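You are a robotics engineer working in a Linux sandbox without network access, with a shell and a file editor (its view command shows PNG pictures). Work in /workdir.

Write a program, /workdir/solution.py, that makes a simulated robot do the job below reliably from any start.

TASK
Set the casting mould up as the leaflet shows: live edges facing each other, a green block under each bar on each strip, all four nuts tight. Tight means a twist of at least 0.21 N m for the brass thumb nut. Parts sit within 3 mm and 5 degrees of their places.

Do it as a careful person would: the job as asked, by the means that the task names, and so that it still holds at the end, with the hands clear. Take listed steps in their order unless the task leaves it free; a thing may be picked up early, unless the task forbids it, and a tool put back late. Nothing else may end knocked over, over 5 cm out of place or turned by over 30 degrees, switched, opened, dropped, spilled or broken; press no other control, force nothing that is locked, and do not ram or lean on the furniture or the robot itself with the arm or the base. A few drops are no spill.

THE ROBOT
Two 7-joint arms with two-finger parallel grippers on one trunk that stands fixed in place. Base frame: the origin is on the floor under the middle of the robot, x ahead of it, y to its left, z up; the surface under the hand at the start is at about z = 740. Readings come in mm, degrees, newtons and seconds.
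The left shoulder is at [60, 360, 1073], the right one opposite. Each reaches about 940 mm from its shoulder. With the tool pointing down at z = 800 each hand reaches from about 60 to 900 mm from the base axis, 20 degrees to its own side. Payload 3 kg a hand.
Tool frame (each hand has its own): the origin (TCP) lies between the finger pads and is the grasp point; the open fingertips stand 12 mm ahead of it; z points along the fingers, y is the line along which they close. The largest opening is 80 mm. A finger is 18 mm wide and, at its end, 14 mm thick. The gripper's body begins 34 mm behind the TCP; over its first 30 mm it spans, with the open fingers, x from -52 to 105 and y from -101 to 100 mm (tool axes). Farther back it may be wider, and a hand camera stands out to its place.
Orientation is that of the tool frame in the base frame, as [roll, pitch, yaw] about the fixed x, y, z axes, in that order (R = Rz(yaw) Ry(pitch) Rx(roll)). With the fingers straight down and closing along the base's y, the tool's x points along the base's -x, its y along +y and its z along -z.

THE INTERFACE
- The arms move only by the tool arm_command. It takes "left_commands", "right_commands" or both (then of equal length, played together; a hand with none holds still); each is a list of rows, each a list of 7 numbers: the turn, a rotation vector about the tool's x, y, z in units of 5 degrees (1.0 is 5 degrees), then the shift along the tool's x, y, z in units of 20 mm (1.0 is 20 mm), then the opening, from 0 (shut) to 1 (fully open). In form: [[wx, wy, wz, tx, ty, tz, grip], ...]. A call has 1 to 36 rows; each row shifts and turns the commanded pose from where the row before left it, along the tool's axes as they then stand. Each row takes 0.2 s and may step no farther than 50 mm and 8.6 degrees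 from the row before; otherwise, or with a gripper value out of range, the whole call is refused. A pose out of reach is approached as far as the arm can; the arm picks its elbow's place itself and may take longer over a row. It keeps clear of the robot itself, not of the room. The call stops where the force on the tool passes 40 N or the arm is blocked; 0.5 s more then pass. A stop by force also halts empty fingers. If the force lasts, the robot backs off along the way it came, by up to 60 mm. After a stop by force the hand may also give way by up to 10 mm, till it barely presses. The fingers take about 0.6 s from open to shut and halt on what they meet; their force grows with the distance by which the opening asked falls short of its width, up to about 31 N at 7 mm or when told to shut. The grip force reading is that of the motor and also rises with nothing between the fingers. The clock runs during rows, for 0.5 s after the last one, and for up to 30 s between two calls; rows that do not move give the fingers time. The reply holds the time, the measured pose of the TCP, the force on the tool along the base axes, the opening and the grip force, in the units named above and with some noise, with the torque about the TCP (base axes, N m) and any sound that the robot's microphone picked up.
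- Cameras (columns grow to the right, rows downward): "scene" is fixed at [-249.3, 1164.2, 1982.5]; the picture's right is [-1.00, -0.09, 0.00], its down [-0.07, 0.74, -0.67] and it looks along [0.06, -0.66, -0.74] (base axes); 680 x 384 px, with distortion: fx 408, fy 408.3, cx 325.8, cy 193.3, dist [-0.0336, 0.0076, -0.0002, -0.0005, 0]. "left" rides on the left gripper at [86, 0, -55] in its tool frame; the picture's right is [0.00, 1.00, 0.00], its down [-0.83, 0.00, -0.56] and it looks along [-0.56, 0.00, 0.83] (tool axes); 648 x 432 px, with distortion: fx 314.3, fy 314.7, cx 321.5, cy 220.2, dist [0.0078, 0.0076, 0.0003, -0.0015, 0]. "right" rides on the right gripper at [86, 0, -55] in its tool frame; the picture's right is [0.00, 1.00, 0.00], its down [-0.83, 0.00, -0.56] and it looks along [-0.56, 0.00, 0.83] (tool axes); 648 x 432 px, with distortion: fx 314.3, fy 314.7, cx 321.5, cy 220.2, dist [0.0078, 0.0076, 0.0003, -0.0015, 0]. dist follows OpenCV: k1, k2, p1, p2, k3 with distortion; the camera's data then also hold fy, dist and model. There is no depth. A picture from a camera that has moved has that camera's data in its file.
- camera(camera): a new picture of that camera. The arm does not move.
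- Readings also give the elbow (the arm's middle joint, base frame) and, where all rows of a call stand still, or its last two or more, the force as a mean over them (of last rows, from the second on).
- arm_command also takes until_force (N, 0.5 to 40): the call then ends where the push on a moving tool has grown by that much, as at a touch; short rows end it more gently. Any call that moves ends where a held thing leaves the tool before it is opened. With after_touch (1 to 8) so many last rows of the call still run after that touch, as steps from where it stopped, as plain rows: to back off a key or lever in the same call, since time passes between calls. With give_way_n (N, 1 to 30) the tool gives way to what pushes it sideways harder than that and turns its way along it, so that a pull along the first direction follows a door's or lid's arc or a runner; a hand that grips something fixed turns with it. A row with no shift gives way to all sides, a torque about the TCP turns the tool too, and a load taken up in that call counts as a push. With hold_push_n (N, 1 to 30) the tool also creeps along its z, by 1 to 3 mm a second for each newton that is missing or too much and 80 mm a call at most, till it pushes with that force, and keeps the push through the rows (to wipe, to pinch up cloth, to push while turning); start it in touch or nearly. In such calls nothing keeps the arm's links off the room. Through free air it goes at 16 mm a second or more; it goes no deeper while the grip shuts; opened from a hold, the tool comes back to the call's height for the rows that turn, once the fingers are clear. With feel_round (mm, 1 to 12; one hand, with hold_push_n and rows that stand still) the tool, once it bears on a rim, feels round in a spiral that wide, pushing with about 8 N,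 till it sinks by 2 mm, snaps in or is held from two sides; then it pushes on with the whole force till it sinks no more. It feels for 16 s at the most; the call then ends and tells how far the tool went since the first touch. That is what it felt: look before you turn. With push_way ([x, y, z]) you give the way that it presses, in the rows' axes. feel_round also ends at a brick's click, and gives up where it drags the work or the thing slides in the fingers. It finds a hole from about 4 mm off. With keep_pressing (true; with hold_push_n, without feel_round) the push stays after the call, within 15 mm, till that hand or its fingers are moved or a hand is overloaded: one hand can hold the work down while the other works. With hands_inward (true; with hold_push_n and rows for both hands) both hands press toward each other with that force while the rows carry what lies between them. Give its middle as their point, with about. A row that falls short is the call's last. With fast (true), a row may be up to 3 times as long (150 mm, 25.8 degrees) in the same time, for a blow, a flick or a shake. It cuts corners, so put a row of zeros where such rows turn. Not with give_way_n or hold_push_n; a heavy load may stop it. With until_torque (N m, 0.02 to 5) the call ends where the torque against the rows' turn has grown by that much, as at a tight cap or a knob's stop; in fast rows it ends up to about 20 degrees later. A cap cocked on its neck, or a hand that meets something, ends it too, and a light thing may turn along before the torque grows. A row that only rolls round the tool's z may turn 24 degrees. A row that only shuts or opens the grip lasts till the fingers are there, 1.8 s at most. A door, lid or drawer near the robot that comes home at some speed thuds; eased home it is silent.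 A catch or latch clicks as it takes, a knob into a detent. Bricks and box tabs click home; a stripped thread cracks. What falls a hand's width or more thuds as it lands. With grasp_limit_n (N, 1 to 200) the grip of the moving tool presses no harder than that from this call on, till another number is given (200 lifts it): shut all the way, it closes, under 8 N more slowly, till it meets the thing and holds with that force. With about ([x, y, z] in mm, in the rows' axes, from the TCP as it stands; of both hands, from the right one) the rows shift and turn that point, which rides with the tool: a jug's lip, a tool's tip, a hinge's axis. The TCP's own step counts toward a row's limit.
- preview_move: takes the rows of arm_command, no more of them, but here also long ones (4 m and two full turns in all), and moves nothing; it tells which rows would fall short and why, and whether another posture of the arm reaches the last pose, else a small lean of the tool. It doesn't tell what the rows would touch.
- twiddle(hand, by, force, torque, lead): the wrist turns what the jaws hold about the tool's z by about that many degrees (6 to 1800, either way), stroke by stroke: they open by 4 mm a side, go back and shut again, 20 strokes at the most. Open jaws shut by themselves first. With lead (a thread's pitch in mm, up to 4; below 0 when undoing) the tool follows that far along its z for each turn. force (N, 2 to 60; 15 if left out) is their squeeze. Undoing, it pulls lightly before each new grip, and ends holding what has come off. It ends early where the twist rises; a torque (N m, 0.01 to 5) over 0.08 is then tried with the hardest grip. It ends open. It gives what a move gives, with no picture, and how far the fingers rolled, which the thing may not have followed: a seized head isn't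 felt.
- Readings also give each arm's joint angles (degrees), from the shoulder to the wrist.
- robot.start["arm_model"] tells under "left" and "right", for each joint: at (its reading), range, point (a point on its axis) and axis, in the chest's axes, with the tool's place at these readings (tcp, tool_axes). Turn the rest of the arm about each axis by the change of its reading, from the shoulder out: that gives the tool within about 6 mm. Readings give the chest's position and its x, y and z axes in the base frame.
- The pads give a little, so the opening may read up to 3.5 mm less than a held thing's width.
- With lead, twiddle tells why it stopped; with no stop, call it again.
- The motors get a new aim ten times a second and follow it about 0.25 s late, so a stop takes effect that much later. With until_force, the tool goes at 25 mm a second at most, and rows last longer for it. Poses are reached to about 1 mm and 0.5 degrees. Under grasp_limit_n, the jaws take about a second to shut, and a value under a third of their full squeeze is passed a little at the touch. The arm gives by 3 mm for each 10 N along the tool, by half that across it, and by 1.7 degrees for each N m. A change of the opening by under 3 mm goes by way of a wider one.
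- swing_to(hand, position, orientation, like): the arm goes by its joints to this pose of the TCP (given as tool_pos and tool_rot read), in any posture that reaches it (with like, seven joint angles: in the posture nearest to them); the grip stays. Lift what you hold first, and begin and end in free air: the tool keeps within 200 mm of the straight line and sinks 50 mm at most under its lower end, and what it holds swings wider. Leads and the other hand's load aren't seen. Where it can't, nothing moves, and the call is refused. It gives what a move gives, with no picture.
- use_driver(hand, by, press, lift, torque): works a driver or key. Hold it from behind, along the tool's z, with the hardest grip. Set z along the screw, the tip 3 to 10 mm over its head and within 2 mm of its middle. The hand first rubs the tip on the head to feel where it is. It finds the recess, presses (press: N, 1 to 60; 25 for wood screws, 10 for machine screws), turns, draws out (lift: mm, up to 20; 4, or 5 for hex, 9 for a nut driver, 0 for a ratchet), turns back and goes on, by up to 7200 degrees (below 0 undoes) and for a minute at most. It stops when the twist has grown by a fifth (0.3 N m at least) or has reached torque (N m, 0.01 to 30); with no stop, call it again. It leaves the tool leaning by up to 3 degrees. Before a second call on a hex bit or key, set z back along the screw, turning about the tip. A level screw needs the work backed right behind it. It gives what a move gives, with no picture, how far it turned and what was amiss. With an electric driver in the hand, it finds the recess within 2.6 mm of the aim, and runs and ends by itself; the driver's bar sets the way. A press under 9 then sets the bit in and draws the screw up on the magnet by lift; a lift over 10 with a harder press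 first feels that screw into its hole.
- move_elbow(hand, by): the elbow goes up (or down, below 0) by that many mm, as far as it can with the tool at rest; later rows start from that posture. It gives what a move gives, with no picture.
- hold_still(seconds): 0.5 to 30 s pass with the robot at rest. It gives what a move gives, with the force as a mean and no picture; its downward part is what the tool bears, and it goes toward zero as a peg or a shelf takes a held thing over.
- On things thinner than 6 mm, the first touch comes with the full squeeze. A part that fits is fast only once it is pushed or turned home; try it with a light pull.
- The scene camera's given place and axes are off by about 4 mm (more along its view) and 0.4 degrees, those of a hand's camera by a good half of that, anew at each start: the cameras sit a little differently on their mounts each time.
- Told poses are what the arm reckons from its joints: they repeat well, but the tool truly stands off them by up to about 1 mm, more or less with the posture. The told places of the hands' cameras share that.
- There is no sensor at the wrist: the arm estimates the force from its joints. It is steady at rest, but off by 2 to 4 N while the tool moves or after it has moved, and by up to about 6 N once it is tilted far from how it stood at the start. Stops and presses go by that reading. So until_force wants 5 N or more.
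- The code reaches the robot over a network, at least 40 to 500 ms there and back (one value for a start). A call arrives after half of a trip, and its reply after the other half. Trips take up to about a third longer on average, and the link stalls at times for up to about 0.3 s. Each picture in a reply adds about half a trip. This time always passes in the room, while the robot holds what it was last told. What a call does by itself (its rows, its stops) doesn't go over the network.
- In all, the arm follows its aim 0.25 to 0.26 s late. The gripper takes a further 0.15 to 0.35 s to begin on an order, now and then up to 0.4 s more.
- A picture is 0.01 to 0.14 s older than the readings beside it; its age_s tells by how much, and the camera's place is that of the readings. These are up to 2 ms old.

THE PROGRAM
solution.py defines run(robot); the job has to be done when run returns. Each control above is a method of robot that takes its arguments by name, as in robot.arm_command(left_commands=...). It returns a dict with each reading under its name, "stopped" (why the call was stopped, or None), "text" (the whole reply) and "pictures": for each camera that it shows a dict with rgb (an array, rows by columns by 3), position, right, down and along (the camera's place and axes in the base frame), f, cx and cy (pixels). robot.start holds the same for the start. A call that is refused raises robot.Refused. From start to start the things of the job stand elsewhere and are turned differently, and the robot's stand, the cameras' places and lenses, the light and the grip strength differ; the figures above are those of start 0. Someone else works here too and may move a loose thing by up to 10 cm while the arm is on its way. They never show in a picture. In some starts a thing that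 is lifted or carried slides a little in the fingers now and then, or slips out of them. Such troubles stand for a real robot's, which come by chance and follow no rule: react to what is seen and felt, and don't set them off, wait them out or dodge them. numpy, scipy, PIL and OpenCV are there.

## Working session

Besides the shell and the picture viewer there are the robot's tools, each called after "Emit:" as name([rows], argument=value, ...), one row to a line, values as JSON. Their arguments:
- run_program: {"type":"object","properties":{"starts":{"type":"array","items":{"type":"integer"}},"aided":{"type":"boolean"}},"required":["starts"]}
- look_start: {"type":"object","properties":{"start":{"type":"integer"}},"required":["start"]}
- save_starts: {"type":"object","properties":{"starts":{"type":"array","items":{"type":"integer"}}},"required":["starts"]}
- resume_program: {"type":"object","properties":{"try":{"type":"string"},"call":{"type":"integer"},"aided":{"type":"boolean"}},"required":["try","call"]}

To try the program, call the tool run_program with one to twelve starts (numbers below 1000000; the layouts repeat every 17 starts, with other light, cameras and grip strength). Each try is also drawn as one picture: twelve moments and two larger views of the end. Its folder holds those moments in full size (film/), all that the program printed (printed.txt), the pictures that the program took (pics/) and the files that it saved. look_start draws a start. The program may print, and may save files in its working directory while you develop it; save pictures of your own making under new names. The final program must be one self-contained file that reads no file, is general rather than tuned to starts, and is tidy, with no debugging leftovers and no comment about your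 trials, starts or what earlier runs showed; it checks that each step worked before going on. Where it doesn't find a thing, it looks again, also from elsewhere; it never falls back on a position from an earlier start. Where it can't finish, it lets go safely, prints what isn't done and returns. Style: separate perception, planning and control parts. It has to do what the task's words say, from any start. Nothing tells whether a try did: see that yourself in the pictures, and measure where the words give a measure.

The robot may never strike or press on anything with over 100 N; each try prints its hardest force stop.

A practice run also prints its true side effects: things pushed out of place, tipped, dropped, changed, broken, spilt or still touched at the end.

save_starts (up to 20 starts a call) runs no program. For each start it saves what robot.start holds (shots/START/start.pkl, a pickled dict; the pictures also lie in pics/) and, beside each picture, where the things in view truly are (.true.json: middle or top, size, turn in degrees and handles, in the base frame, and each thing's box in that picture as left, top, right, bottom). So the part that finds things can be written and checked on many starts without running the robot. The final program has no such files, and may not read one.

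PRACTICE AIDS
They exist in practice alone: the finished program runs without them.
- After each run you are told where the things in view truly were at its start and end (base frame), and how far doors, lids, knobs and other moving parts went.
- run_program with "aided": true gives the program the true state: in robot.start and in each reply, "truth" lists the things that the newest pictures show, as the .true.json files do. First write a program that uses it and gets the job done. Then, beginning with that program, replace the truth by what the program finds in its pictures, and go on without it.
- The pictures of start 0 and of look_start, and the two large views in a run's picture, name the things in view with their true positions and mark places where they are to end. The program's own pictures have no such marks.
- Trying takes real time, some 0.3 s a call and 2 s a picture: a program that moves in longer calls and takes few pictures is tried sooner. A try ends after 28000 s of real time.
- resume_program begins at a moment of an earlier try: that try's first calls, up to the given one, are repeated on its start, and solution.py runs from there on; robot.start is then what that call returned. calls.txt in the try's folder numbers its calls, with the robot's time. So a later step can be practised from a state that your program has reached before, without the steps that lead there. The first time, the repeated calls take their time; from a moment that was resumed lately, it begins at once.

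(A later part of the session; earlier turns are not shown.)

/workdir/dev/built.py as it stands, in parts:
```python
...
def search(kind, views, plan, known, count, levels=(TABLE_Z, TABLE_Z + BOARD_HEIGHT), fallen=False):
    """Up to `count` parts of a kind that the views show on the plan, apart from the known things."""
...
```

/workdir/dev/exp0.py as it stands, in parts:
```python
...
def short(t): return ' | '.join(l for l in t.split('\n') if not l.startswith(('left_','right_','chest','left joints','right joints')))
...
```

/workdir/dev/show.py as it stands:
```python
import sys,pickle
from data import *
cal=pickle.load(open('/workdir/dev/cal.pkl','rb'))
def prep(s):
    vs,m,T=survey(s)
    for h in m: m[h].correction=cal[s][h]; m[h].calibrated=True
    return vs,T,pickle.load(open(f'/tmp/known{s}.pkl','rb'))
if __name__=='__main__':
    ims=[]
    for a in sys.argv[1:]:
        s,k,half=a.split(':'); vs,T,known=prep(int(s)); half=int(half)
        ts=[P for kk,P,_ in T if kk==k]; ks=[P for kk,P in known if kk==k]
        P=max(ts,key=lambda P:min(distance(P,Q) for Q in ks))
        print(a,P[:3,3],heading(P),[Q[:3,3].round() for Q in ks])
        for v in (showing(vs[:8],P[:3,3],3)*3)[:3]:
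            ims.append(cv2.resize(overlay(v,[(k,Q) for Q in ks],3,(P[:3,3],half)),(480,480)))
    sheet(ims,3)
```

```bash
cd /workdir
grep -n -B6 -A8 "left the tool" runs/022_start12/printed.txt | cut -c1-220 | head -50; grep -l "left the tool" runs/*/printed.txt; grep -n -B4 -A6 "left the tool" runs/019_start2/printed.txt runs/021_start2/printed.txt | cut -c1-220 | head -60; grep -h " held " runs/02*/printed.txt runs/019*/printed.txt | awk '{print}' | python3 -c "
import sys,re
for l in sys.stdin:
    m=re.search(r'd\(tool\)\[([^\]]*)\]',l)
    if m and max(abs(float(x)) for x in m.group(1).split())>2.5: print(l[:170].rstrip())
"
```

```text
63-[175|240]   press [-0.   2.   3.1] F [-2.2  4.7  6.5] T [ 0.8  0.9 -1.4] 
64-[176|241]   press [-0.1  1.6  3. ] F [-2.3  4.7  6.2] T [-0.3  1.   0.9] 
65-[177|242]   press [-1.3  0.5  3. ] F [-7.2  2.2  7.9] T [-1.5  1.3 -1.4] 
66-[178|244]   press [-1.7 -1.   3. ] F [-7.1 -1.3  6.6] T [-3.   0.9  0. ] 
67-[179|245]   press [-1.  -1.4  2.8] F [-4.2 -2.6  6.1] T [-2.9  0.1  0.5] 
68-a short wall won't go into its place
69:[183|250] STOP stopped in row 4 (right hand): the held thing left the tool; the commanded pose is now the measured one
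70:the right arm was stopped: stopped in row 4 (right hand): the held thing left the tool; the commanded pose is now the measured one
71-[185|252] plan short wall [ 474.  -143.1  836.5] h19.3 t0.3 right c5 hold[ 0.  0. 23.] p0 tw[-53.3   0.3   0.2] -> slot [472.2 -78.2 773.6]
72-[191|257]  confirm short wall NONE [ 474.  -143.1  836.5] h19.3 t0.3
73-a short wall is not where it was
74-[200|265] missing {}
75-[200|265] plan short wall [635.9 428.1 766.5] h6.0 t6.1 left c8 hold[ 0.  0. 23.] p0 tw[44.2  1.2  6. ] -> slot [473.1 133.5 773.8]
76-[208|281]  confirm short wall [635.8 428.1 764.9] h5.9 t5.8 s0.89 d[ 0.1 -0.  -1.6 -2.1 -0.3 -0.1] ERR[-1.2  0.1 -1.1] t6
77-[208|281] plan short wall [635.8 428.1 766.3] h5.9 t5.8 left c7 hold[ 0.  0. 23.] p0 tw[44.2 -0.9  5.7] -> slot [473.1 133.5 773.8]
78-[211|286]   lower gap 0.1 xy [ 0.3 -0.6] F [ 0.5  0.1 -0.5] T [-1.8  0.9  1.2] 
runs/019_start2/printed.txt
runs/022_start12/printed.txt
runs/022_start5/printed.txt
runs/022_start8/printed.txt
runs/019_start2/printed.txt-15-[76|106]  confirm yellow strip [ 639.  -281.1  760.4] h179.9 t0.5 s0.94 d[ 0.3 -0.4 -0.6 -0.3  0.5 -0.1]
runs/019_start2/printed.txt-16-[76|106] plan yellow strip [ 639.  -281.1  760.4] h179.9 t0.5 right c17 hold[-14.    2.9   5. ] p0 tw[-52.3   0.2  -0.5] -> slot [664.8  -6.3 770.2]
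runs/019_start2/printed.txt-17-[79|112]   lower gap -0.3 xy [ 0.6 -0.7] F [-0.4 -0.1  1.4] T [-1.5 -3.4  2.7] 
runs/019_start2/printed.txt-18-[80|114]   close w 31.7 F [ 0.2 -0.4  0.6]
runs/019_start2/printed.txt:19:[83|117] STOP stopped in row 9 (right hand): the held thing left the tool; the commanded pose is now the measured one
runs/019_start2/printed.txt:20:the right arm was stopped: stopped in row 9 (right hand): the held thing left the tool; the commanded pose is now the measured one
runs/019_start2/printed.txt-21-[85|120] plan yellow strip [ 646.6 -171.4  865. ] h-143.6 t0.1 right c17 hold[-14.    2.9   5. ] p0 tw[-26.5   0.1  -0. ] -> slot [664.8  -6.3 770.2]
runs/019_start2/printed.txt-22-[91|125]  confirm yellow strip NONE [ 646.6 -171.4  865. ] h-143.6 t0.1
runs/019_start2/printed.txt-23-a yellow strip is not where it was
runs/019_start2/printed.txt-24-[100|136]  base [636.1  -6.3 758.1] h-92.7 t0.1 d [ 1.4  1.6 -0.1 -0. ]
runs/019_start2/printed.txt-25-[100|136] missing {}
runs/019_start2/printed.txt-26-[100|136] plan yellow strip [ 659.3 -250.1  761. ] h-177.4 t0.0 right c17 hold[-14.    2.9   5. ] p0 tw[-52.3  -0.   -0. ] -> slot [666.2  -7.7 770.2]
[257|354]  held block s0.90 n31 d(tool)[-0.4  0.5  3.8] rot[-0.1  2.5  0. ] in tool [ 0.7  0.5 13.9] ERR[-0.8  0.1  0.8] t0
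[134|181]  held long wall s0.74 n26 d(tool)[-0.5  0.4  6. ] rot[ 0.4  0.6 -0. ] in tool [-0.1  0.4 29.3] ERR[-0.8  0.6  0.9] t0
[251|339]  held block s0.80 n26 d(tool)[-0.5 -0.1  2.7] rot[-0.2  2.3  0. ] in tool [-0.7 -0.1 12.1] ERR[-0.9  0.4  1.2] t0
[82|121]  held yellow strip s0.80 n47 d(tool)[ 4.  -3.4  1.9] rot[-0.   3.2 -4.7] in tool [-18.   -5.6  15.7] ERR[-0.2 -1.   0.2] t4
[600|1073]  held nut s0.62 n32 d(tool)[-0.   1.2  5. ] rot[-0.8  1.6 -0. ] in tool [ 0.   1.3 14.2] ERR[-1.7  0.9  1.1] t11
[635|1136]  held nut s0.41 n27 d(tool)[-0.1  0.1  8.4] rot[-0.6  3.6 -0. ] in tool [ 0.   0.1 16.5] ERR[-6.1  0.8  5.2] t12
[314|559]  held block s0.93 n31 d(tool)[-3.2  0.8  2.6] rot[-0.1  3.7 -0. ] in tool [-2.2  0.8 13.2] ERR[-1.9  0.7  1.8] t180
[271|359]  held block s0.72 n30 d(tool)[-11.9   0.3  11. ] rot[-0.4  6.2 -0. ] in tool [-12.4   0.4  21. ]
[273|360]  held block s0.54 n28 d(tool)[-5.9  0.1  6.7] rot[-0.3  8.3 -0. ] in tool [-18.3   0.5  27.7]
[293|388]  held block s0.76 n29 d(tool)[-10.4  -0.    8.9] rot[-0.3 12.4  0. ] in tool [-11.2  -0.   18.5]
[295|390]  held block s0.41 n20 d(tool)[-8.6  0.1  9.3] rot[ 0. 16. -0.] in tool [-19.8   0.1  27.8]
[350|468]  held block s0.70 n26 d(tool)[-8.7 -0.3  7.7] rot[-0.2 11.  -0. ] in tool [-8.7 -0.4 17.1]
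[352|469]  held block s0.39 n25 d(tool)[-9.6  0.2  9.8] rot[-0.3 13.  -0. ] in tool [-18.3  -0.1  27. ]
[376|506]  held block s0.72 n27 d(tool)[-9.3 -0.   8.6] rot[ 0.1 11.4  0. ] in tool [-10.   -0.   18.2]
[378|508]  held block s0.54 n34 d(tool)[-13.3   0.3  13.6] rot[-0.4  6.8 -0. ] in tool [-23.3   0.3  31.8]
[402|543]  held block s0.70 n27 d(tool)[-7.9 -0.   6.8] rot[-0.3  9.4 -0. ] in tool [-7.4 -0.  17.3]
[404|545]  held block s0.59 n20 d(tool)[-5.5 -0.1  6.4] rot[-0.2 16.2  0. ] in tool [-12.9  -0.1  23.7]
[443|596]  held block s0.67 n25 d(tool)[-8.2 -0.4  7. ] rot[-0.3  9.8  0. ] in tool [-7.4 -0.3 16.4]
[445|598]  held block s0.42 n18 d(tool)[-6.1  0.3  7.2] rot[ 0.2 19.   0. ] in tool [-13.5  -0.1  23.7]
[469|631]  held block s0.71 n26 d(tool)[-7.6 -0.   6.9] rot[-0.1 10.  -0. ] in tool [-7.1 -0.  16.9]
[471|632]  held block s0.45 n19 d(tool)[-6.7 -0.1  7.2] rot[-0.1 15.4  0. ] in tool [-13.8  -0.1  24.1]
[495|665]  held block s0.72 n25 d(tool)[-8.4  0.1  7.4] rot[-0.3 10.5 -0. ] in tool [-7.7  0.1 16.9]
[497|667]  held block s0.45 n20 d(tool)[-6.7  0.1  8.1] rot[ 0.4 15.3  0. ] in tool [-14.4   0.2  25. ]
[536|722]  held block s0.66 n25 d(tool)[-5.7  0.6  5.1] rot[-0.   8.3 -0. ] in tool [-6.8  0.6 15. ]
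[538|724]  held block s0.57 n28 d(tool)[-11.3  -0.1  11.2] rot[-0.2  4.5 -0. ] in tool [-18.1   0.5  26.3]
[558|753]  held block s0.74 n28 d(tool)[-11.5   0.1   9.8] rot[-0.3 13.9 -0. ] in tool [-11.8   0.1  20.2]
[560|754]  held block s0.35 n25 d(tool)[-7.6  0.   8.7] rot[ 0.   9.4 -0. ] in tool [-19.4   0.1  28.9]
[597|805]  held block s0.70 n26 d(tool)[-7.6 -0.4  7.2] rot[-0.3 10.   0. ] in tool [-7.5 -0.4 17.3]
[599|806]  held block s0.46 n25 d(tool)[-8.5  0.   8.9] rot[-0.2 11.5  0. ] in tool [-16.   -0.3  26.2]
[638|857]  held block s0.61 n22 d(tool)[-6.2 -0.   6.1] rot[-0.2  8.4 -0. ] in tool [-6.2 -0.  16. ]
[640|859]  held block s0.48 n24 d(tool)[-8.4  0.5 10.8] rot[ 0.1 11.   0. ] in tool [-14.6   0.4  26.8]
[662|890]  held block s0.61 n23 d(tool)[-8.8 -0.2  7.9] rot[-0.1 11.2  0. ] in tool [-9.4 -0.2 17.8]
[664|892]  held block s0.40 n19 d(tool)[-9.6  0.2 10.7] rot[-0.1 15.9 -0. ] in tool [-19.1  -0.   28.4]
[686|924]  held block s0.80 n29 d(tool)[-7.2 -0.1  6. ] rot[-0.3  9.1 -0. ] in tool [-6.6 -0.2 16.1]
[688|925]  held block s0.46 n24 d(tool)[-8.  -0.   8.5] rot[-0.2 10.9 -0. ] in tool [-14.5  -0.2  24.6]
[300|394]  held block s0.67 n28 d(tool)[-12.1   0.5   9.7] rot[-0.2 13.3 -0. ] in tool [-12.7   0.5  19.4]
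[302|396]  held block s0.40 n18 d(tool)[ 8.1  0.  -9.3] rot[ -0.  -11.8  -0. ] in tool [-4.7  0.5 10.1]
[320|420]  held block s0.70 n23 d(tool)[-4.   0.7  1.6] rot[ 0.3 -1.4  0. ] in tool [-4.7  0.7 11.9]
[322|421]  held block s0.68 n24 d(tool)[-5.1  0.1  5.2] rot[-0.3 11.3  0. ] in tool [-9.8  0.8 17.1]
[370|490]  held block s0.62 n22 d(tool)[-3.   0.7  2.2] rot[-0.2 -0.6  0. ] in tool [-2.6  0.7 12. ]
[372|491]  held block s0.70 n25 d(tool)[-5.3 -0.   5.4] rot[-0.2  4.8  0. ] in tool [-7.9  0.6 17.4]
[394|523]  held block s0.66 n27 d(tool)[-9.1  0.6  7.9] rot[-0.5  9.8  0. ] in tool [-9.   0.5 18. ]
[396|525]  held block s0.52 n21 d(tool)[-8.   0.2  8.6] rot[-0.1 15.2 -0. ] in tool [-17.1   0.8  26.6]
[208|280]  held block s0.68 n26 d(tool)[-9.8 -0.5  9.4] rot[-0.1 11.1  0. ] in tool [-9.4 -0.5 19. ]
[210|281]  held block s0.38 n20 d(tool)[-7.1 -0.2  8.6] rot[ 0.3 13.  -0. ] in tool [-16.4  -0.7  27.7]
[249|335]  held block s0.74 n26 d(tool)[-5.1 -0.5  5.7] rot[-0.2 11.7 -0. ] in tool [-6.2 -0.5 16.9]
[295|402]  held block s0.67 n26 d(tool)[-9.3 -0.6  8.5] rot[ 0.2 10.6 -0. ] in tool [-9.3 -0.6 17.7]
[317|434]  held block s0.69 n26 d(tool)[-10.4  -0.3   9.7] rot[-0.  11.8  0. ] in tool [-10.6  -0.3  19.7]
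[339|467]  held block s0.63 n25 d(tool)[-9.4 -0.5  9.8] rot[-0.  11.3  0. ] in tool [-9.7 -0.5 19.6]
[341|469]  held block s0.33 n19 d(tool)[-2.8  0.1  3. ] rot[-0.  10.7  0. ] in tool [-12.5  -0.4  22.6]
[363|502]  held block s0.68 n24 d(tool)[-11.3  -0.3  10.1] rot[-0.1 12.5 -0. ] in tool [-11.9  -0.3  19.3]
[387|535]  held block s0.71 n28 d(tool)[-6.9 -0.7  7.5] rot[ 0.  13.5 -0. ] in tool [-8.3 -0.8 17.9]
[409|569]  held block s0.64 n25 d(tool)[-9.5 -0.5  9.1] rot[-0.1 11.3 -0. ] in tool [-9.  -0.5 19.1]
[411|570]  held block s0.34 n16 d(tool)[-8.8 -0.3  9.6] rot[ 0.1 20.8 -0. ] in tool [-17.8  -0.9  28.6]
[435|605]  held block s0.80 n30 d(tool)[-11.   -0.2  10.4] rot[-0.2 11.8  0. ] in tool [-11.8  -0.2  20.1]
[437|607]  held block s0.33 n16 d(tool)[  9.6   0.  -10. ] rot[ 0.1 -9.1 -0. ] in tool [-2.2 -0.2 10.1]
[470|648]  held block s0.81 n29 d(tool)[-9.  -0.6  8. ] rot[-0.1 10.1  0. ] in tool [-9.6 -0.6 17.4]
[472|650]  held block s0.45 n25 d(tool)[-8.9 -0.  10.6] rot[-0.3 13.1 -0. ] in tool [-18.5  -0.6  28. ]
[514|720]  held block s0.56 n20 d(tool)[-10.3  -0.4   9.5] rot[-0.1 10.8 -0. ] in tool [-10.5  -0.4  20.4]
[536|750]  held block s0.65 n24 d(tool)[-8.2 -0.3  7.8] rot[-0.1  9.2 -0. ] in tool [-7.7 -0.3 17.8]
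[538|752]  held block s0.21 n16 d(tool)[-9.3 -0.4 10.5] rot[0.  3.8 0. ] in tool [-17.   -0.7  28.3]
[558|781]  held block s0.63 n24 d(tool)[-8.6 -0.2  8.3] rot[-0.1 10.1 -0. ] in tool [-8.2 -0.2 18. ]
[560|783]  held block s0.13 n11 d(tool)[-8.4 -0.1  8.8] rot[-0.1  3.9 -0. ] in tool [-16.6  -0.3  26.8]
[580|813]  held block s0.60 n22 d(tool)[-9.7 -0.5  9.9] rot[-0.  11.3 -0. ] in tool [-9.4 -0.5 20.1]
[582|815]  held block s0.19 n15 d(tool)[-9.  -0.2  9.9] rot[ 0.1  3.8 -0. ] in tool [-18.5  -0.8  30. ]
[602|843]  held block s0.65 n24 d(tool)[-9.2 -0.5  8.1] rot[-0.1 10.7 -0. ] in tool [-9.2 -0.5 17.6]
[624|874]  held block s0.68 n25 d(tool)[-9.7 -0.5  8.9] rot[-0.1 11.5 -0. ] in tool [-10.2  -0.5  18.2]
[626|876]  held block s0.15 n13 d(tool)[-9.7  0.  11.8] rot[-0.3 14.1 -0. ] in tool [-19.9  -0.5  30. ]
```

```bash
cd /workdir && cat src/35_bench.py; cat dev/tplan.py; cat dev/data.py | head -60; ls /tmp/known*.pkl
```

```text
# ======================================================================================
# Perception, 3: what else is on the bench
# ======================================================================================

LEAFLET_WIDTH, LEAFLET_LENGTH, LEAFLET_LEAN = 420.0, 300.0, 60.0
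MAT_SIZE, BOARD_SIZE = (420.0, 372.0), (300.0, 246.0)
BASKET_HEIGHT, CLOTH_HEIGHT, RIB_HEIGHT = 102.0, 70.0, 7.5


def leaflet_points(foot, across, up):
    """A grid of points on the face of the leaflet, whose lower edge runs along the foot's y."""
    rise, side = np.meshgrid(up, across, indexing="ij")
    return transform(foot @ turn(y=-LEAFLET_LEAN), np.dstack([rise, side, 0 * rise]))


def find_leaflet(views, base):
    """The foot of the leaning plane behind the base on which all views show the same drawing."""
    views = showing(views, base[:3, 3] + (250, 0, 60), 5)
    greys = [np.log(view.rgb[..., 1] + 20.0) for view in views]

    def laid(foot, across, up):
        for view, grey in zip(views, greys):
            pixels = view.project(leaflet_points(foot, across, up))[0]
            yield view.sample(grey, pixels), (view.sample(view.clear, pixels) > 0.99).astype(np.float32)

    def agreement(foot):
        details = [(grey - cv2.blur(grey * seen, (9, 9)) / (cv2.blur(seen, (9, 9)) + 1e-6)) * seen
                   for grey, seen in laid(foot, np.arange(-170, 171, 4.0), np.arange(10, 200, 4.0))]
        own = sum(np.sum(detail ** 2) for detail in details)
        return (np.sum(sum(details) ** 2) - own) / (own + 1e-6)

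    middle = shift(*base[:2, 3], TABLE_Z)
    foot = max((middle @ shift(x) @ turn(z=angle) for x in range(110, 300, 5) for angle in range(-15, 16, 3)),
               key=agreement)
    if agreement(foot) < 0.15:
        return None
    across = np.arange(-340, 341, 4.0)
    pictures = list(laid(foot, across, np.arange(10, 160, 4.0)))
    steps = sum(((grey[:, 3:] - grey[:, :-3]) * seen[:, 3:] * seen[:, :-3]).clip(-0.3, 0.3).sum(axis=0)
                for grey, seen in pictures)
    span = round(LEAFLET_WIDTH / 4)
    return foot @ shift(y=across[(steps[:-span] - steps[span:]).argmax()] + 6 + LEAFLET_WIDTH / 2)


def patches(mask, plan, least):
    """The mask without what is narrower than `least` mm."""
    size = round(least / plan.cell) | 1
    closed = cv2.morphologyEx(mask.astype(np.uint8), cv2.MORPH_CLOSE, np.ones((3, 3), np.uint8))
    return cv2.morphologyEx(closed, cv2.MORPH_OPEN, cv2.getStructuringElement(cv2.MORPH_ELLIPSE, (size, size)))


def filled(mask):
    """The mask with each of its patches grown to its convex hull."""
    result = np.zeros_like(mask)
    for outline in cv2.findContours(mask, cv2.RETR_EXTERNAL, cv2.CHAIN_APPROX_SIMPLE)[0]:
        cv2.fillConvexPoly(result, cv2.convexHull(outline), 1)
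    return result


def sheets(image, plan, size, count):
    """The masks of up to `count` rectangles of a known size that stand out in the image."""
    found = plan.peaks(image.astype(np.float32), patch_template, *size, count)
    return [(np.abs((plan.xy - (x, y)) @ turn(z=angle)[:2, :2]) < np.divide(size, 2)).all(axis=2)
            for strength, x, y, angle in found if strength > 0.35]


class Bench:
    """The bench apart from the parts: how high it is, and where there is room to put a thing down."""

    def __init__(self, views, plan, things):
        def seen(kind, *heights):
            return plan.lay(views, lambda view: view.colour(kind), [TABLE_Z + height for height in heights])

        self.plan = plan
        parts = plan.cover(things[1:], 6)
        cloth = patches((seen("cloth", 12) > 0.35) & ~parts, plan, 50)
        basket = filled(patches(seen("basket", 20, 100) > 0.5, plan, 75))
        inward = cv2.distanceTransform(cloth, cv2.DIST_L2, 3) * plan.cell
        self.height = TABLE_Z + np.maximum(cloth * np.minimum(CLOTH_HEIGHT, 20 + 1.3 * inward),
                                           BASKET_HEIGHT * cv2.dilate(basket, np.ones((5, 5), np.uint8)))
        self.room, self.ribbed = np.zeros_like(parts), np.zeros_like(parts)
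        for mat in sheets(np.where(plan.cover(things, 0), 0.7, seen("mat", 0)), plan, MAT_SIZE, 1):
            self.room |= mat
        wood = seen("wood", BOARD_HEIGHT)
        grey = plan.lay(views, lambda view: np.log(view.rgb[..., 1] + 20.0), [TABLE_Z + BOARD_HEIGHT + 3])
        lines = cv2.morphologyEx(grey, cv2.MORPH_BLACKHAT, np.ones((5, 5), np.uint8)) > 0.15
        for board in sheets(np.where(parts, 0.6, wood), plan, BOARD_SIZE, 2):
            self.height[board] = np.maximum(self.height[board], TABLE_Z + BOARD_HEIGHT)
            inner = cv2.erode(board.astype(np.uint8), np.ones((9, 9), np.uint8)) > 0
            ribbed = (inner & lines & ~plan.cover(things, 20)).sum() > 8
            self.room[board], self.ribbed[inner] = not ribbed, ribbed
        self.leaflet = find_leaflet(views, things[0][1])
        self.points = self.raised_points()

    def is_ribbed(self, point):
        column, row = np.clip(np.round((point - self.plan.low) / self.plan.cell), 0, np.subtract(self.ribbed.shape[::-1], 1))
        return bool(self.ribbed[int(row), int(column)])

    def raised_points(self):
        """Points on all that stands above the table."""
        covered = self.height > TABLE_Z
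        points = [np.c_[self.plan.xy[covered], self.height[covered]]]
        for z in np.arange(TABLE_Z + 15, self.height.max(), 12.0):
            above = (self.height > z).astype(np.uint8)
            rim = above > cv2.erode(above, np.ones((3, 3), np.uint8))
            points.append(np.c_[self.plan.xy[rim], np.full(rim.sum(), z)])
        if self.leaflet is not None:
            half = LEAFLET_WIDTH / 2 + 5
            face = leaflet_points(self.leaflet, np.arange(-half, half + 1, 8.0), np.arange(0, LEAFLET_LENGTH, 8.0))
            points += [face.reshape(-1, 3)]
            points += [edge + self.leaflet[:3, 0] * depth for edge in (face[:, 0], face[:, -1]) for depth in (15, 30, 45, 60)]
        return np.vstack(points)
from show import *
import time
from multiprocessing import Pool
def scene_of(s):
    vs,T,known=prep(s); sc=Scene(); B=known[0][1]
    if B[0,1]<0: B=B@turn(z=180)
    B[2,3]=758; sc.base=B; sc.parts=[Part(k,P) for k,P in known[1:]]; sc.bench=Bench(vs[:8],Plan((180,-660),(1100,860),4.0),known)
    for p in sc.parts:
        p.pose=sc.grounded(p.kind,p.pose)
    return sc
def one(s):
    sc=scene_of(s); out=[f'== {s} base {sc.base[:3,3]} {heading(sc.base):.0f}']
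    for step in STEPS:
        for it in range(9):
            slots=sc.open_slots(step)
            if not slots: break
            parts=[p for p in sc.parts if not p.slot and p.kind in [x.kind for x in slots]]
            t=time.time(); tr=plan_next(sc,parts,slots); t=time.time()-t
            if not tr:
                out.append(f'  NO PLAN {[(p.kind,p.pose[:3,3].round(),round(tilt(p.pose))) for p in parts]} {t:.1f}s')
                for x in slots:
                    p=[p for p in parts if not p.slot and p.kind==x.kind]
                    if p: p[0].slot=x; p[0].pose=sc.base@x.pose
                break
            a=twist_and_lean(tr.side,tr.grasp); b=twist_and_lean(tr.side,tr.goal.pose@tr.hold.pose)
            if tr.cost>LIM or not tr.goal.slot or t>3:
                out.append(f'  {tr.part.kind:12s} {tr.part.pose[:3,3].round()} t{tilt(tr.part.pose):.0f} {tr.side:5s} hold {tr.hold.pose[:3,3].round()} p{tr.hold.pitch:.0f} c {tr.hold.cost:.0f}+{tr.source.cost:.0f}+{tr.goal.cost:.0f} play {tr.source.opening-tr.hold.width:.0f} {a.round()} {b.round()} '+('' if tr.goal.slot else f'STAGE {tr.goal.pose[:3,3].round()} t{tilt(tr.goal.pose):.0f}')+f' {t:.1f}s')
            tr.part.slot=tr.goal.slot; tr.part.pose=tr.goal.pose if tr.goal.slot else upright(tr.goal.pose)
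            if not tr.goal.slot: tr.part.pose=raised(tr.part.pose,lowest(tr.part.kind,tr.goal.pose)-lowest(tr.part.kind,tr.part.pose))
    return '\n'.join(out)
LIM=22
if __name__=='__main__':
    print(CAMERA.round(2))
    with Pool(2) as p:
        for o in p.imap(one,[int(a) for a in sys.argv[1:]] or range(1,17)): print(o,flush=True)
import sys,glob,json,os; sys.path.insert(0,'/workdir/dev')
os.environ['OMP_NUM_THREADS']='1'; os.environ['OPENBLAS_NUM_THREADS']='1'
from built import *
from vt import load
from PIL import Image
np.set_printoptions(precision=2,suppress=True,linewidth=160)
KN={'brass thumb nut':'nut','hold-down bar':'bar','long mould wall':'long wall','short mould wall':'short wall','mould base':'base','pressure block':'block','red live-edge strip':'red strip','yellow live-edge strip':'yellow strip'}
NOM=shift(85.7,0,-54.2); NOM[:3,:3]=np.array([[0,1,0],[-0.8265,0,-0.5629],[-0.5629,0,0.8265]]).T
SURV={int(d.split('start')[1]):d for d in glob.glob('/workdir/runs/00[89]_start*')}
def getview(f,mounts,opening=80):
    p=load(f); h=f.split('_')[-1][:-4]; v=View(p,None,opening,mounts[h]); v.tool=v.told@inverse(NOM); v.hand=h; v.file=f; return v
def survey(s):
    d=SURV[s]; mounts={'left':Mount(),'right':Mount()}
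    vs=[getview(f,mounts) for f in sorted(glob.glob(d+'/pics/*.png')) if 'scene' not in f and '/000' not in f]
    T=[]
    for t in json.load(open(d+'/truth.json')):
        if t['name'] in KN:
            P=shift(*t['centre'])@turn(z=t['yaw']); k=KN[t['name']]
            if k=='base': P[2,3]=758
            T.append((k,P,t['tilt']))
    return vs,mounts,T
def overlay(v,things,scale=2,crop=None,clear=False):
    im=v.pixels.copy()
    if clear: im[v.clear<0.5]=im[v.clear<0.5]//2+np.array([100,0,0],np.uint8)
    im=cv2.resize(im,None,fx=scale,fy=scale,interpolation=cv2.INTER_CUBIC)
    for k,P in things:
        pts=visible_edges(k,P,v,[])[0]
        if len(pts):
            for u in v.project(transform(P,pts))[0]: cv2.circle(im,(int((u[0]+.5)*scale),int((u[1]+.5)*scale)),1,(255,0,255),-1)
    if crop is not None:
        u=v.project(crop[0])[0]*scale; h=int(crop[1]*scale); im=cv2.getRectSubPix(im,(2*h,2*h),(float(u[0]),float(u[1])))
    return im
def sheet(ims,cols,out='/tmp/m0.png'):
    h=max(i.shape[0] for i in ims); w=max(i.shape[1] for i in ims); W=np.zeros((h*((len(ims)+cols-1)//cols),w*cols,3),np.uint8)
    for n,i in enumerate(ims): W[n//cols*h:n//cols*h+i.shape[0],n%cols*w:n%cols*w+i.shape[1]]=i
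    Image.fromarray(W).save(out)
/tmp/known1.pkl
/tmp/known10.pkl
/tmp/known11.pkl
/tmp/known12.pkl
/tmp/known13.pkl
/tmp/known14.pkl
/tmp/known15.pkl
/tmp/known16.pkl
/tmp/known2.pkl
/tmp/known3.pkl
/tmp/known4.pkl
/tmp/known5.pkl
/tmp/known6.pkl
/tmp/known7.pkl
/tmp/known8.pkl
/tmp/known9.pkl
```

```bash
cd /workdir && sed -n 1,70p runs/022_start12/printed.txt | cut -c1-190
```

```text
[37|36] cal right True [472.7  27.9 758.4] h-90.3 t0.0 [-1.6  4.2 -7.1 -0.1 -0.   0. ]
[48|51] cal left True [471.5  28.2 758. ] h-90.3 t0.0 [-2.2 -2.1 -0.8  0.1  0.   0.1]
[48|51] missing {}
[48|51] plan red strip [ 490.6 -178.2  761. ] h-180.0 t0.0 left c11 hold[-8.   0.9  5. ] p0 tw[95.9  0.  -0. ] -> slot [441.3  28.4 770. ]
[54|80]  confirm red strip [ 489.4 -177.8  760.5] h-179.9 t1.4 s0.64 d[ 1.2 -0.4 -0.5 -1.3  0.3  0.1] ERR[-0.6  0.2 -0.5] t0
[54|80] plan red strip [ 489.4 -177.8  761. ] h-179.9 t0.0 left c11 hold[-8.   0.9  5. ] p0 tw[96.  0.  0.] -> slot [441.3  28.4 770. ]
[57|86]   lower gap 0.1 xy [ 0.4 -0.2] F [-1.2 -1.1  1.8] T [0.3 0.1 0.9] 
[58|88]   close w 34.8 F [-2.3 -1.3  2.5] Tz 0.13
[62|93]  held red strip s0.76 n25 d(tool)[-0.   0.1  0.5] rot[-0.2  0.4 -0.6] in tool [8.3 1.  5.7] ERR[ 1.4 -0.3  0.5] t0
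[64|94]  held red strip s0.81 n25 d(tool)[-0.1 -0.1  0.3] rot[-0.1 -0.2  0. ] in tool [8.2 1.  6. ] ERR[ 0.5 -0.5  0.4] t0
[66|98]   lower gap -0.1 xy [0.1 0. ] F [0.3 0.9 2. ] T [-3.4  0.9  1.5] 
[68|100] plan yellow strip [ 467.9 -257.8  761. ] h-172.7 t0.0 left c14 hold[-22.    2.3  14. ] p0 tw[-72.5  -0.    0. ] -> slot [501.9  27.8 770.2]
[74|108]  confirm yellow strip [ 466.3 -257.   760.4] h-172.8 t0.6 s0.62 d[ 1.5 -1.  -0.6  0.6 -0.2 -0.1] ERR[-0.7  0.  -0.6] t0
[74|108] plan yellow strip [ 466.3 -257.   761. ] h-172.8 t0.0 left c14 hold[-22.    2.3  14. ] p0 tw[-72.6  -0.    0. ] -> slot [501.9  27.8 770.2]
[77|114]   lower gap -0.1 xy [ 0.1 -0.4] F [-0.9 -0.7  2.5] T [ 0.2 -0.9  0.9] 
[78|116]   close w 32.8 F [-0.8 -1.2  0.9] Tz 0.18
[82|121]  held yellow strip s0.80 n47 d(tool)[ 4.  -3.4  1.9] rot[-0.   3.2 -4.7] in tool [-18.   -5.6  15.7] ERR[-0.2 -1.   0.2] t4
[84|123]  held yellow strip s0.74 n45 d(tool)[ 0.4  0.4 -0. ] rot[ 0.1 -0.   0.1] in tool [-17.6  -5.2  15.7] ERR[ 0.6 -0.1 -0.7] t0
[86|126]   lower gap 0.7 xy [ 0.3 -0.3] F [-0.6  0.8  3.3] T [-1.6  0.   0.6] 
[94|134]  sits red strip True [  1.2 -29.6  11. ] h179.8 t1.1
[94|134]  sits yellow strip True [ 0.2 30.7 11.2] h0.3 t0.5
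[94|134] plan long wall [433.4 414.4 770. ] h89.5 t0.0 left c6 hold[ 0.  0. 23.] p0 tw[-53.7  -0.    0. ] -> slot [415.5  28.6 773. ]
[100|140]  confirm long wall [433.5 414.  769.7] h89.6 t0.5 s0.65 d[-0.4 -0.1 -0.3 -0.5  0.   0.1] ERR[-0.5  0.  -0.3] t0
[100|140] plan long wall [433.5 414.  770. ] h89.6 t0.0 left c6 hold[ 0.  0. 23.] p0 tw[-53.6  -0.    0. ] -> slot [415.5  28.6 773. ]
[103|145]   lower gap 0.5 xy [ 0.3 -0.3] F [ 1.5 -0.8  0.8] T [1.1 2.4 1.1] 
[104|146]   close w 11.6 F [ 0.  -0.6  1.9] Tz 0.11
[108|151]  held long wall s0.75 n24 d(tool)[-0.  -0.3  0.1] rot[-0.3  0.1  0. ] in tool [ 0.3 -0.2 23.7] ERR[0.5 0.  0.2] t0
[110|152]  held long wall s0.74 n23 d(tool)[-0.   0.2  0.1] rot[ 0.3  0.1 -0. ] in tool [ 0.3 -0.  23.8] ERR[0.4 0.1 0.6] t0
[110|152]  base [471.7  28.7 757.8] h-90.4 t0.0 d [-0.4  0.  -0.6 -0. ]  ERR[-0.3  0.7 -0.2] t0
[112|156]   lower gap 0.2 xy [ 0.5 -0.4] F [-0.7 -0.6  1.2] T [-0.4  1.3  1.6] 
[114|158]   lower gap 0.9 xy [ 0.1 -0.8] F [-0.2  1.2  0.4] T [-1.5  0.2  2.2] 
[116|161] plan long wall [449.3 245.3 770. ] h180.0 t0.0 right c9 hold[ 0.  0. 23.] p0 tw[-102.3    0.     0. ] -> slot [527.6  28.4 772.8]
[124|173]  confirm long wall [451.1 245.1 769.7] h-180.0 t0.9 s0.75 d[-1.8  0.3 -0.3 -0.9 -0.1  0. ] ERR[ 1.1  0.1 -0.3] t0
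[124|173] plan long wall [451.1 245.1 770. ] h-180.0 t0.0 right c9 hold[ 0.  0. 23.] p0 tw[-102.1    0.     0. ] -> slot [527.6  28.4 772.8]
[127|178]   lower gap -0.4 xy [ 0.1 -0.1] F [-0.3  0.6 -0.8] T [-0.6 -2.5  0.4] 
[128|179]   close w 11.6 F [-1.4 -0.1  1.6] Tz 0.08
[132|184]  held long wall s0.77 n30 d(tool)[ 0.  -0.   0.4] rot[0.1 0.4 0.1] in tool [ 0.2 -0.  23.2] ERR[-0.8  0.2  0.1] t1
[132|184]  base [472.8  28.7 757.8] h-90.3 t0.0 d [0.  1.2 0.  0. ]  ERR[ 0.8  0.7 -0.2] t0
[134|186]  held long wall s0.77 n30 d(tool)[-0.  -0.1  0.3] rot[-0.   0.2 -0. ] in tool [ 0.2 -0.1 23.5] ERR[-0.5 -0.4  0.8] t1
[136|189]   lower gap -0.1 xy [0.3 0. ] F [ 0.1  0.9 -1.3] T [-1.4 -1.1 -0.5] 
[138|192]   lower gap 0.7 xy [0.1 0. ] F [ 0.4  2.4 -0.7] T [-1.  -0.2 -0.4] 
[146|199]  base [472.4  28.1 758.5] h-90.2 t0.1 d [ 0.9 -0.3  0.7  0.1]  ERR[0.4 0.1 0.5] t0
[146|199]  sits long wall True [-0.8 57.3 14.1] h-0.0 t1.7
[146|199]  sits long wall True [ -0.2 -55.7  14.3] h179.8 t0.1
[146|199] plan short wall [274.1 207.4 762.8] h74.9 t2.8 right c7 hold[ 0.  0. 23.] p0 tw[-39.3   2.3  -1.5] -> slot [472.  -77.9 773.6]
[152|205]  confirm short wall [275.4 205.7 760.3] h74.9 t1.4 s0.84 d[-1.4 -1.7 -2.5 -3.6  1.6 -0. ] ERR[ 1.4 -0.3 -0.7] t0
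[152|205] plan short wall [275.4 205.7 761. ] h74.9 t0.0 right c6 hold[ 0.  0. 23.] p0 tw[-39.3   0.    0. ] -> slot [472.  -77.9 773.6]
[155|210]   lower gap 0.6 xy [ 0.8 -0.6] F [-0.3  0.2 -1.5] T [-0.8 -0.1  1.5] 
[156|212]   close w 11.3 F [-0.2  0.6 -0.9] Tz 0.19
[160|216]  held short wall s0.70 n33 d(tool)[ 0.1 -0.2  0.2] rot[ 0.7 -0.  -0.1] in tool [-0.2 -0.2 23.9] ERR[-0.3 -0.9 -4.5] t0
[162|218]  held short wall s0.72 n38 d(tool)[0.1 0.1 0.2] rot[-0.4 -0.1 -0.1] in tool [-0.1 -0.1 24.1] ERR[-0.2 -0.8 -3.3] t1
[164|224]   lower gap 4.2 xy [ 0.3 -0.1] F [0.6 1.3 0.4] T [ 1.2 -0.5  0.7] stopped in row 24 
[165|226]   press [ 0.8 -1.1  3. ] F [ 0.4 -2.1  4.9] T [ 0.  -0.4 -0.2] 
[166|227]   press [ 1.5 -0.7  3. ] F [1.7 1.2 6.3] T [0.2 0.3 0.5] 
[167|228]   press [1.3 0.4 3. ] F [0.7 2.2 7. ] T [0.4 1.3 0.2] 
[168|230]   press [0.  1.3 3. ] F [-2.   3.1  7. ] T [ 0.8  0.8 -2. ] 
[169|231]   press [-0.7  0.1  3. ] F [-4.   3.2  5.3] T [ 0.8  0.9 -0.9] 
[170|233]   press [-0.6 -0.7  3.1] F [-4.8 -1.2  6.5] T [-1.1  0.5 -1.3] 
[171|234]   press [ 0.8 -1.8  3. ] F [-0.6 -2.7  7.4] T [-1.2  0.6 -2.3] 
[172|236]   press [ 1.5 -1.   2.9] F [-1.1 -2.8  7.4] T [-1.2 -1.5 -0.5] 
[173|237]   press [1.5 0.3 2.8] F [1.1 1.4 6.5] T [-0.9  1.1 -0.7] 
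[174|238]   press [0.6 1.  2.7] F [0.6 3.4 5.8] T [-0.2  1.3 -1.4] 
[175|240]   press [-0.   2.   3.1] F [-2.2  4.7  6.5] T [ 0.8  0.9 -1.4] 
[176|241]   press [-0.1  1.6  3. ] F [-2.3  4.7  6.2] T [-0.3  1.   0.9] 
[177|242]   press [-1.3  0.5  3. ] F [-7.2  2.2  7.9] T [-1.5  1.3 -1.4] 
[178|244]   press [-1.7 -1.   3. ] F [-7.1 -1.3  6.6] T [-3.   0.9  0. ] 
[179|245]   press [-1.  -1.4  2.8] F [-4.2 -2.6  6.1] T [-2.9  0.1  0.5] 
a short wall won't go into its place
[183|250] STOP stopped in row 4 (right hand): the held thing left the tool; the commanded pose is now the measured one
the right arm was stopped: stopped in row 4 (right hand): the held thing left the tool; the commanded pose is now the measured one
```

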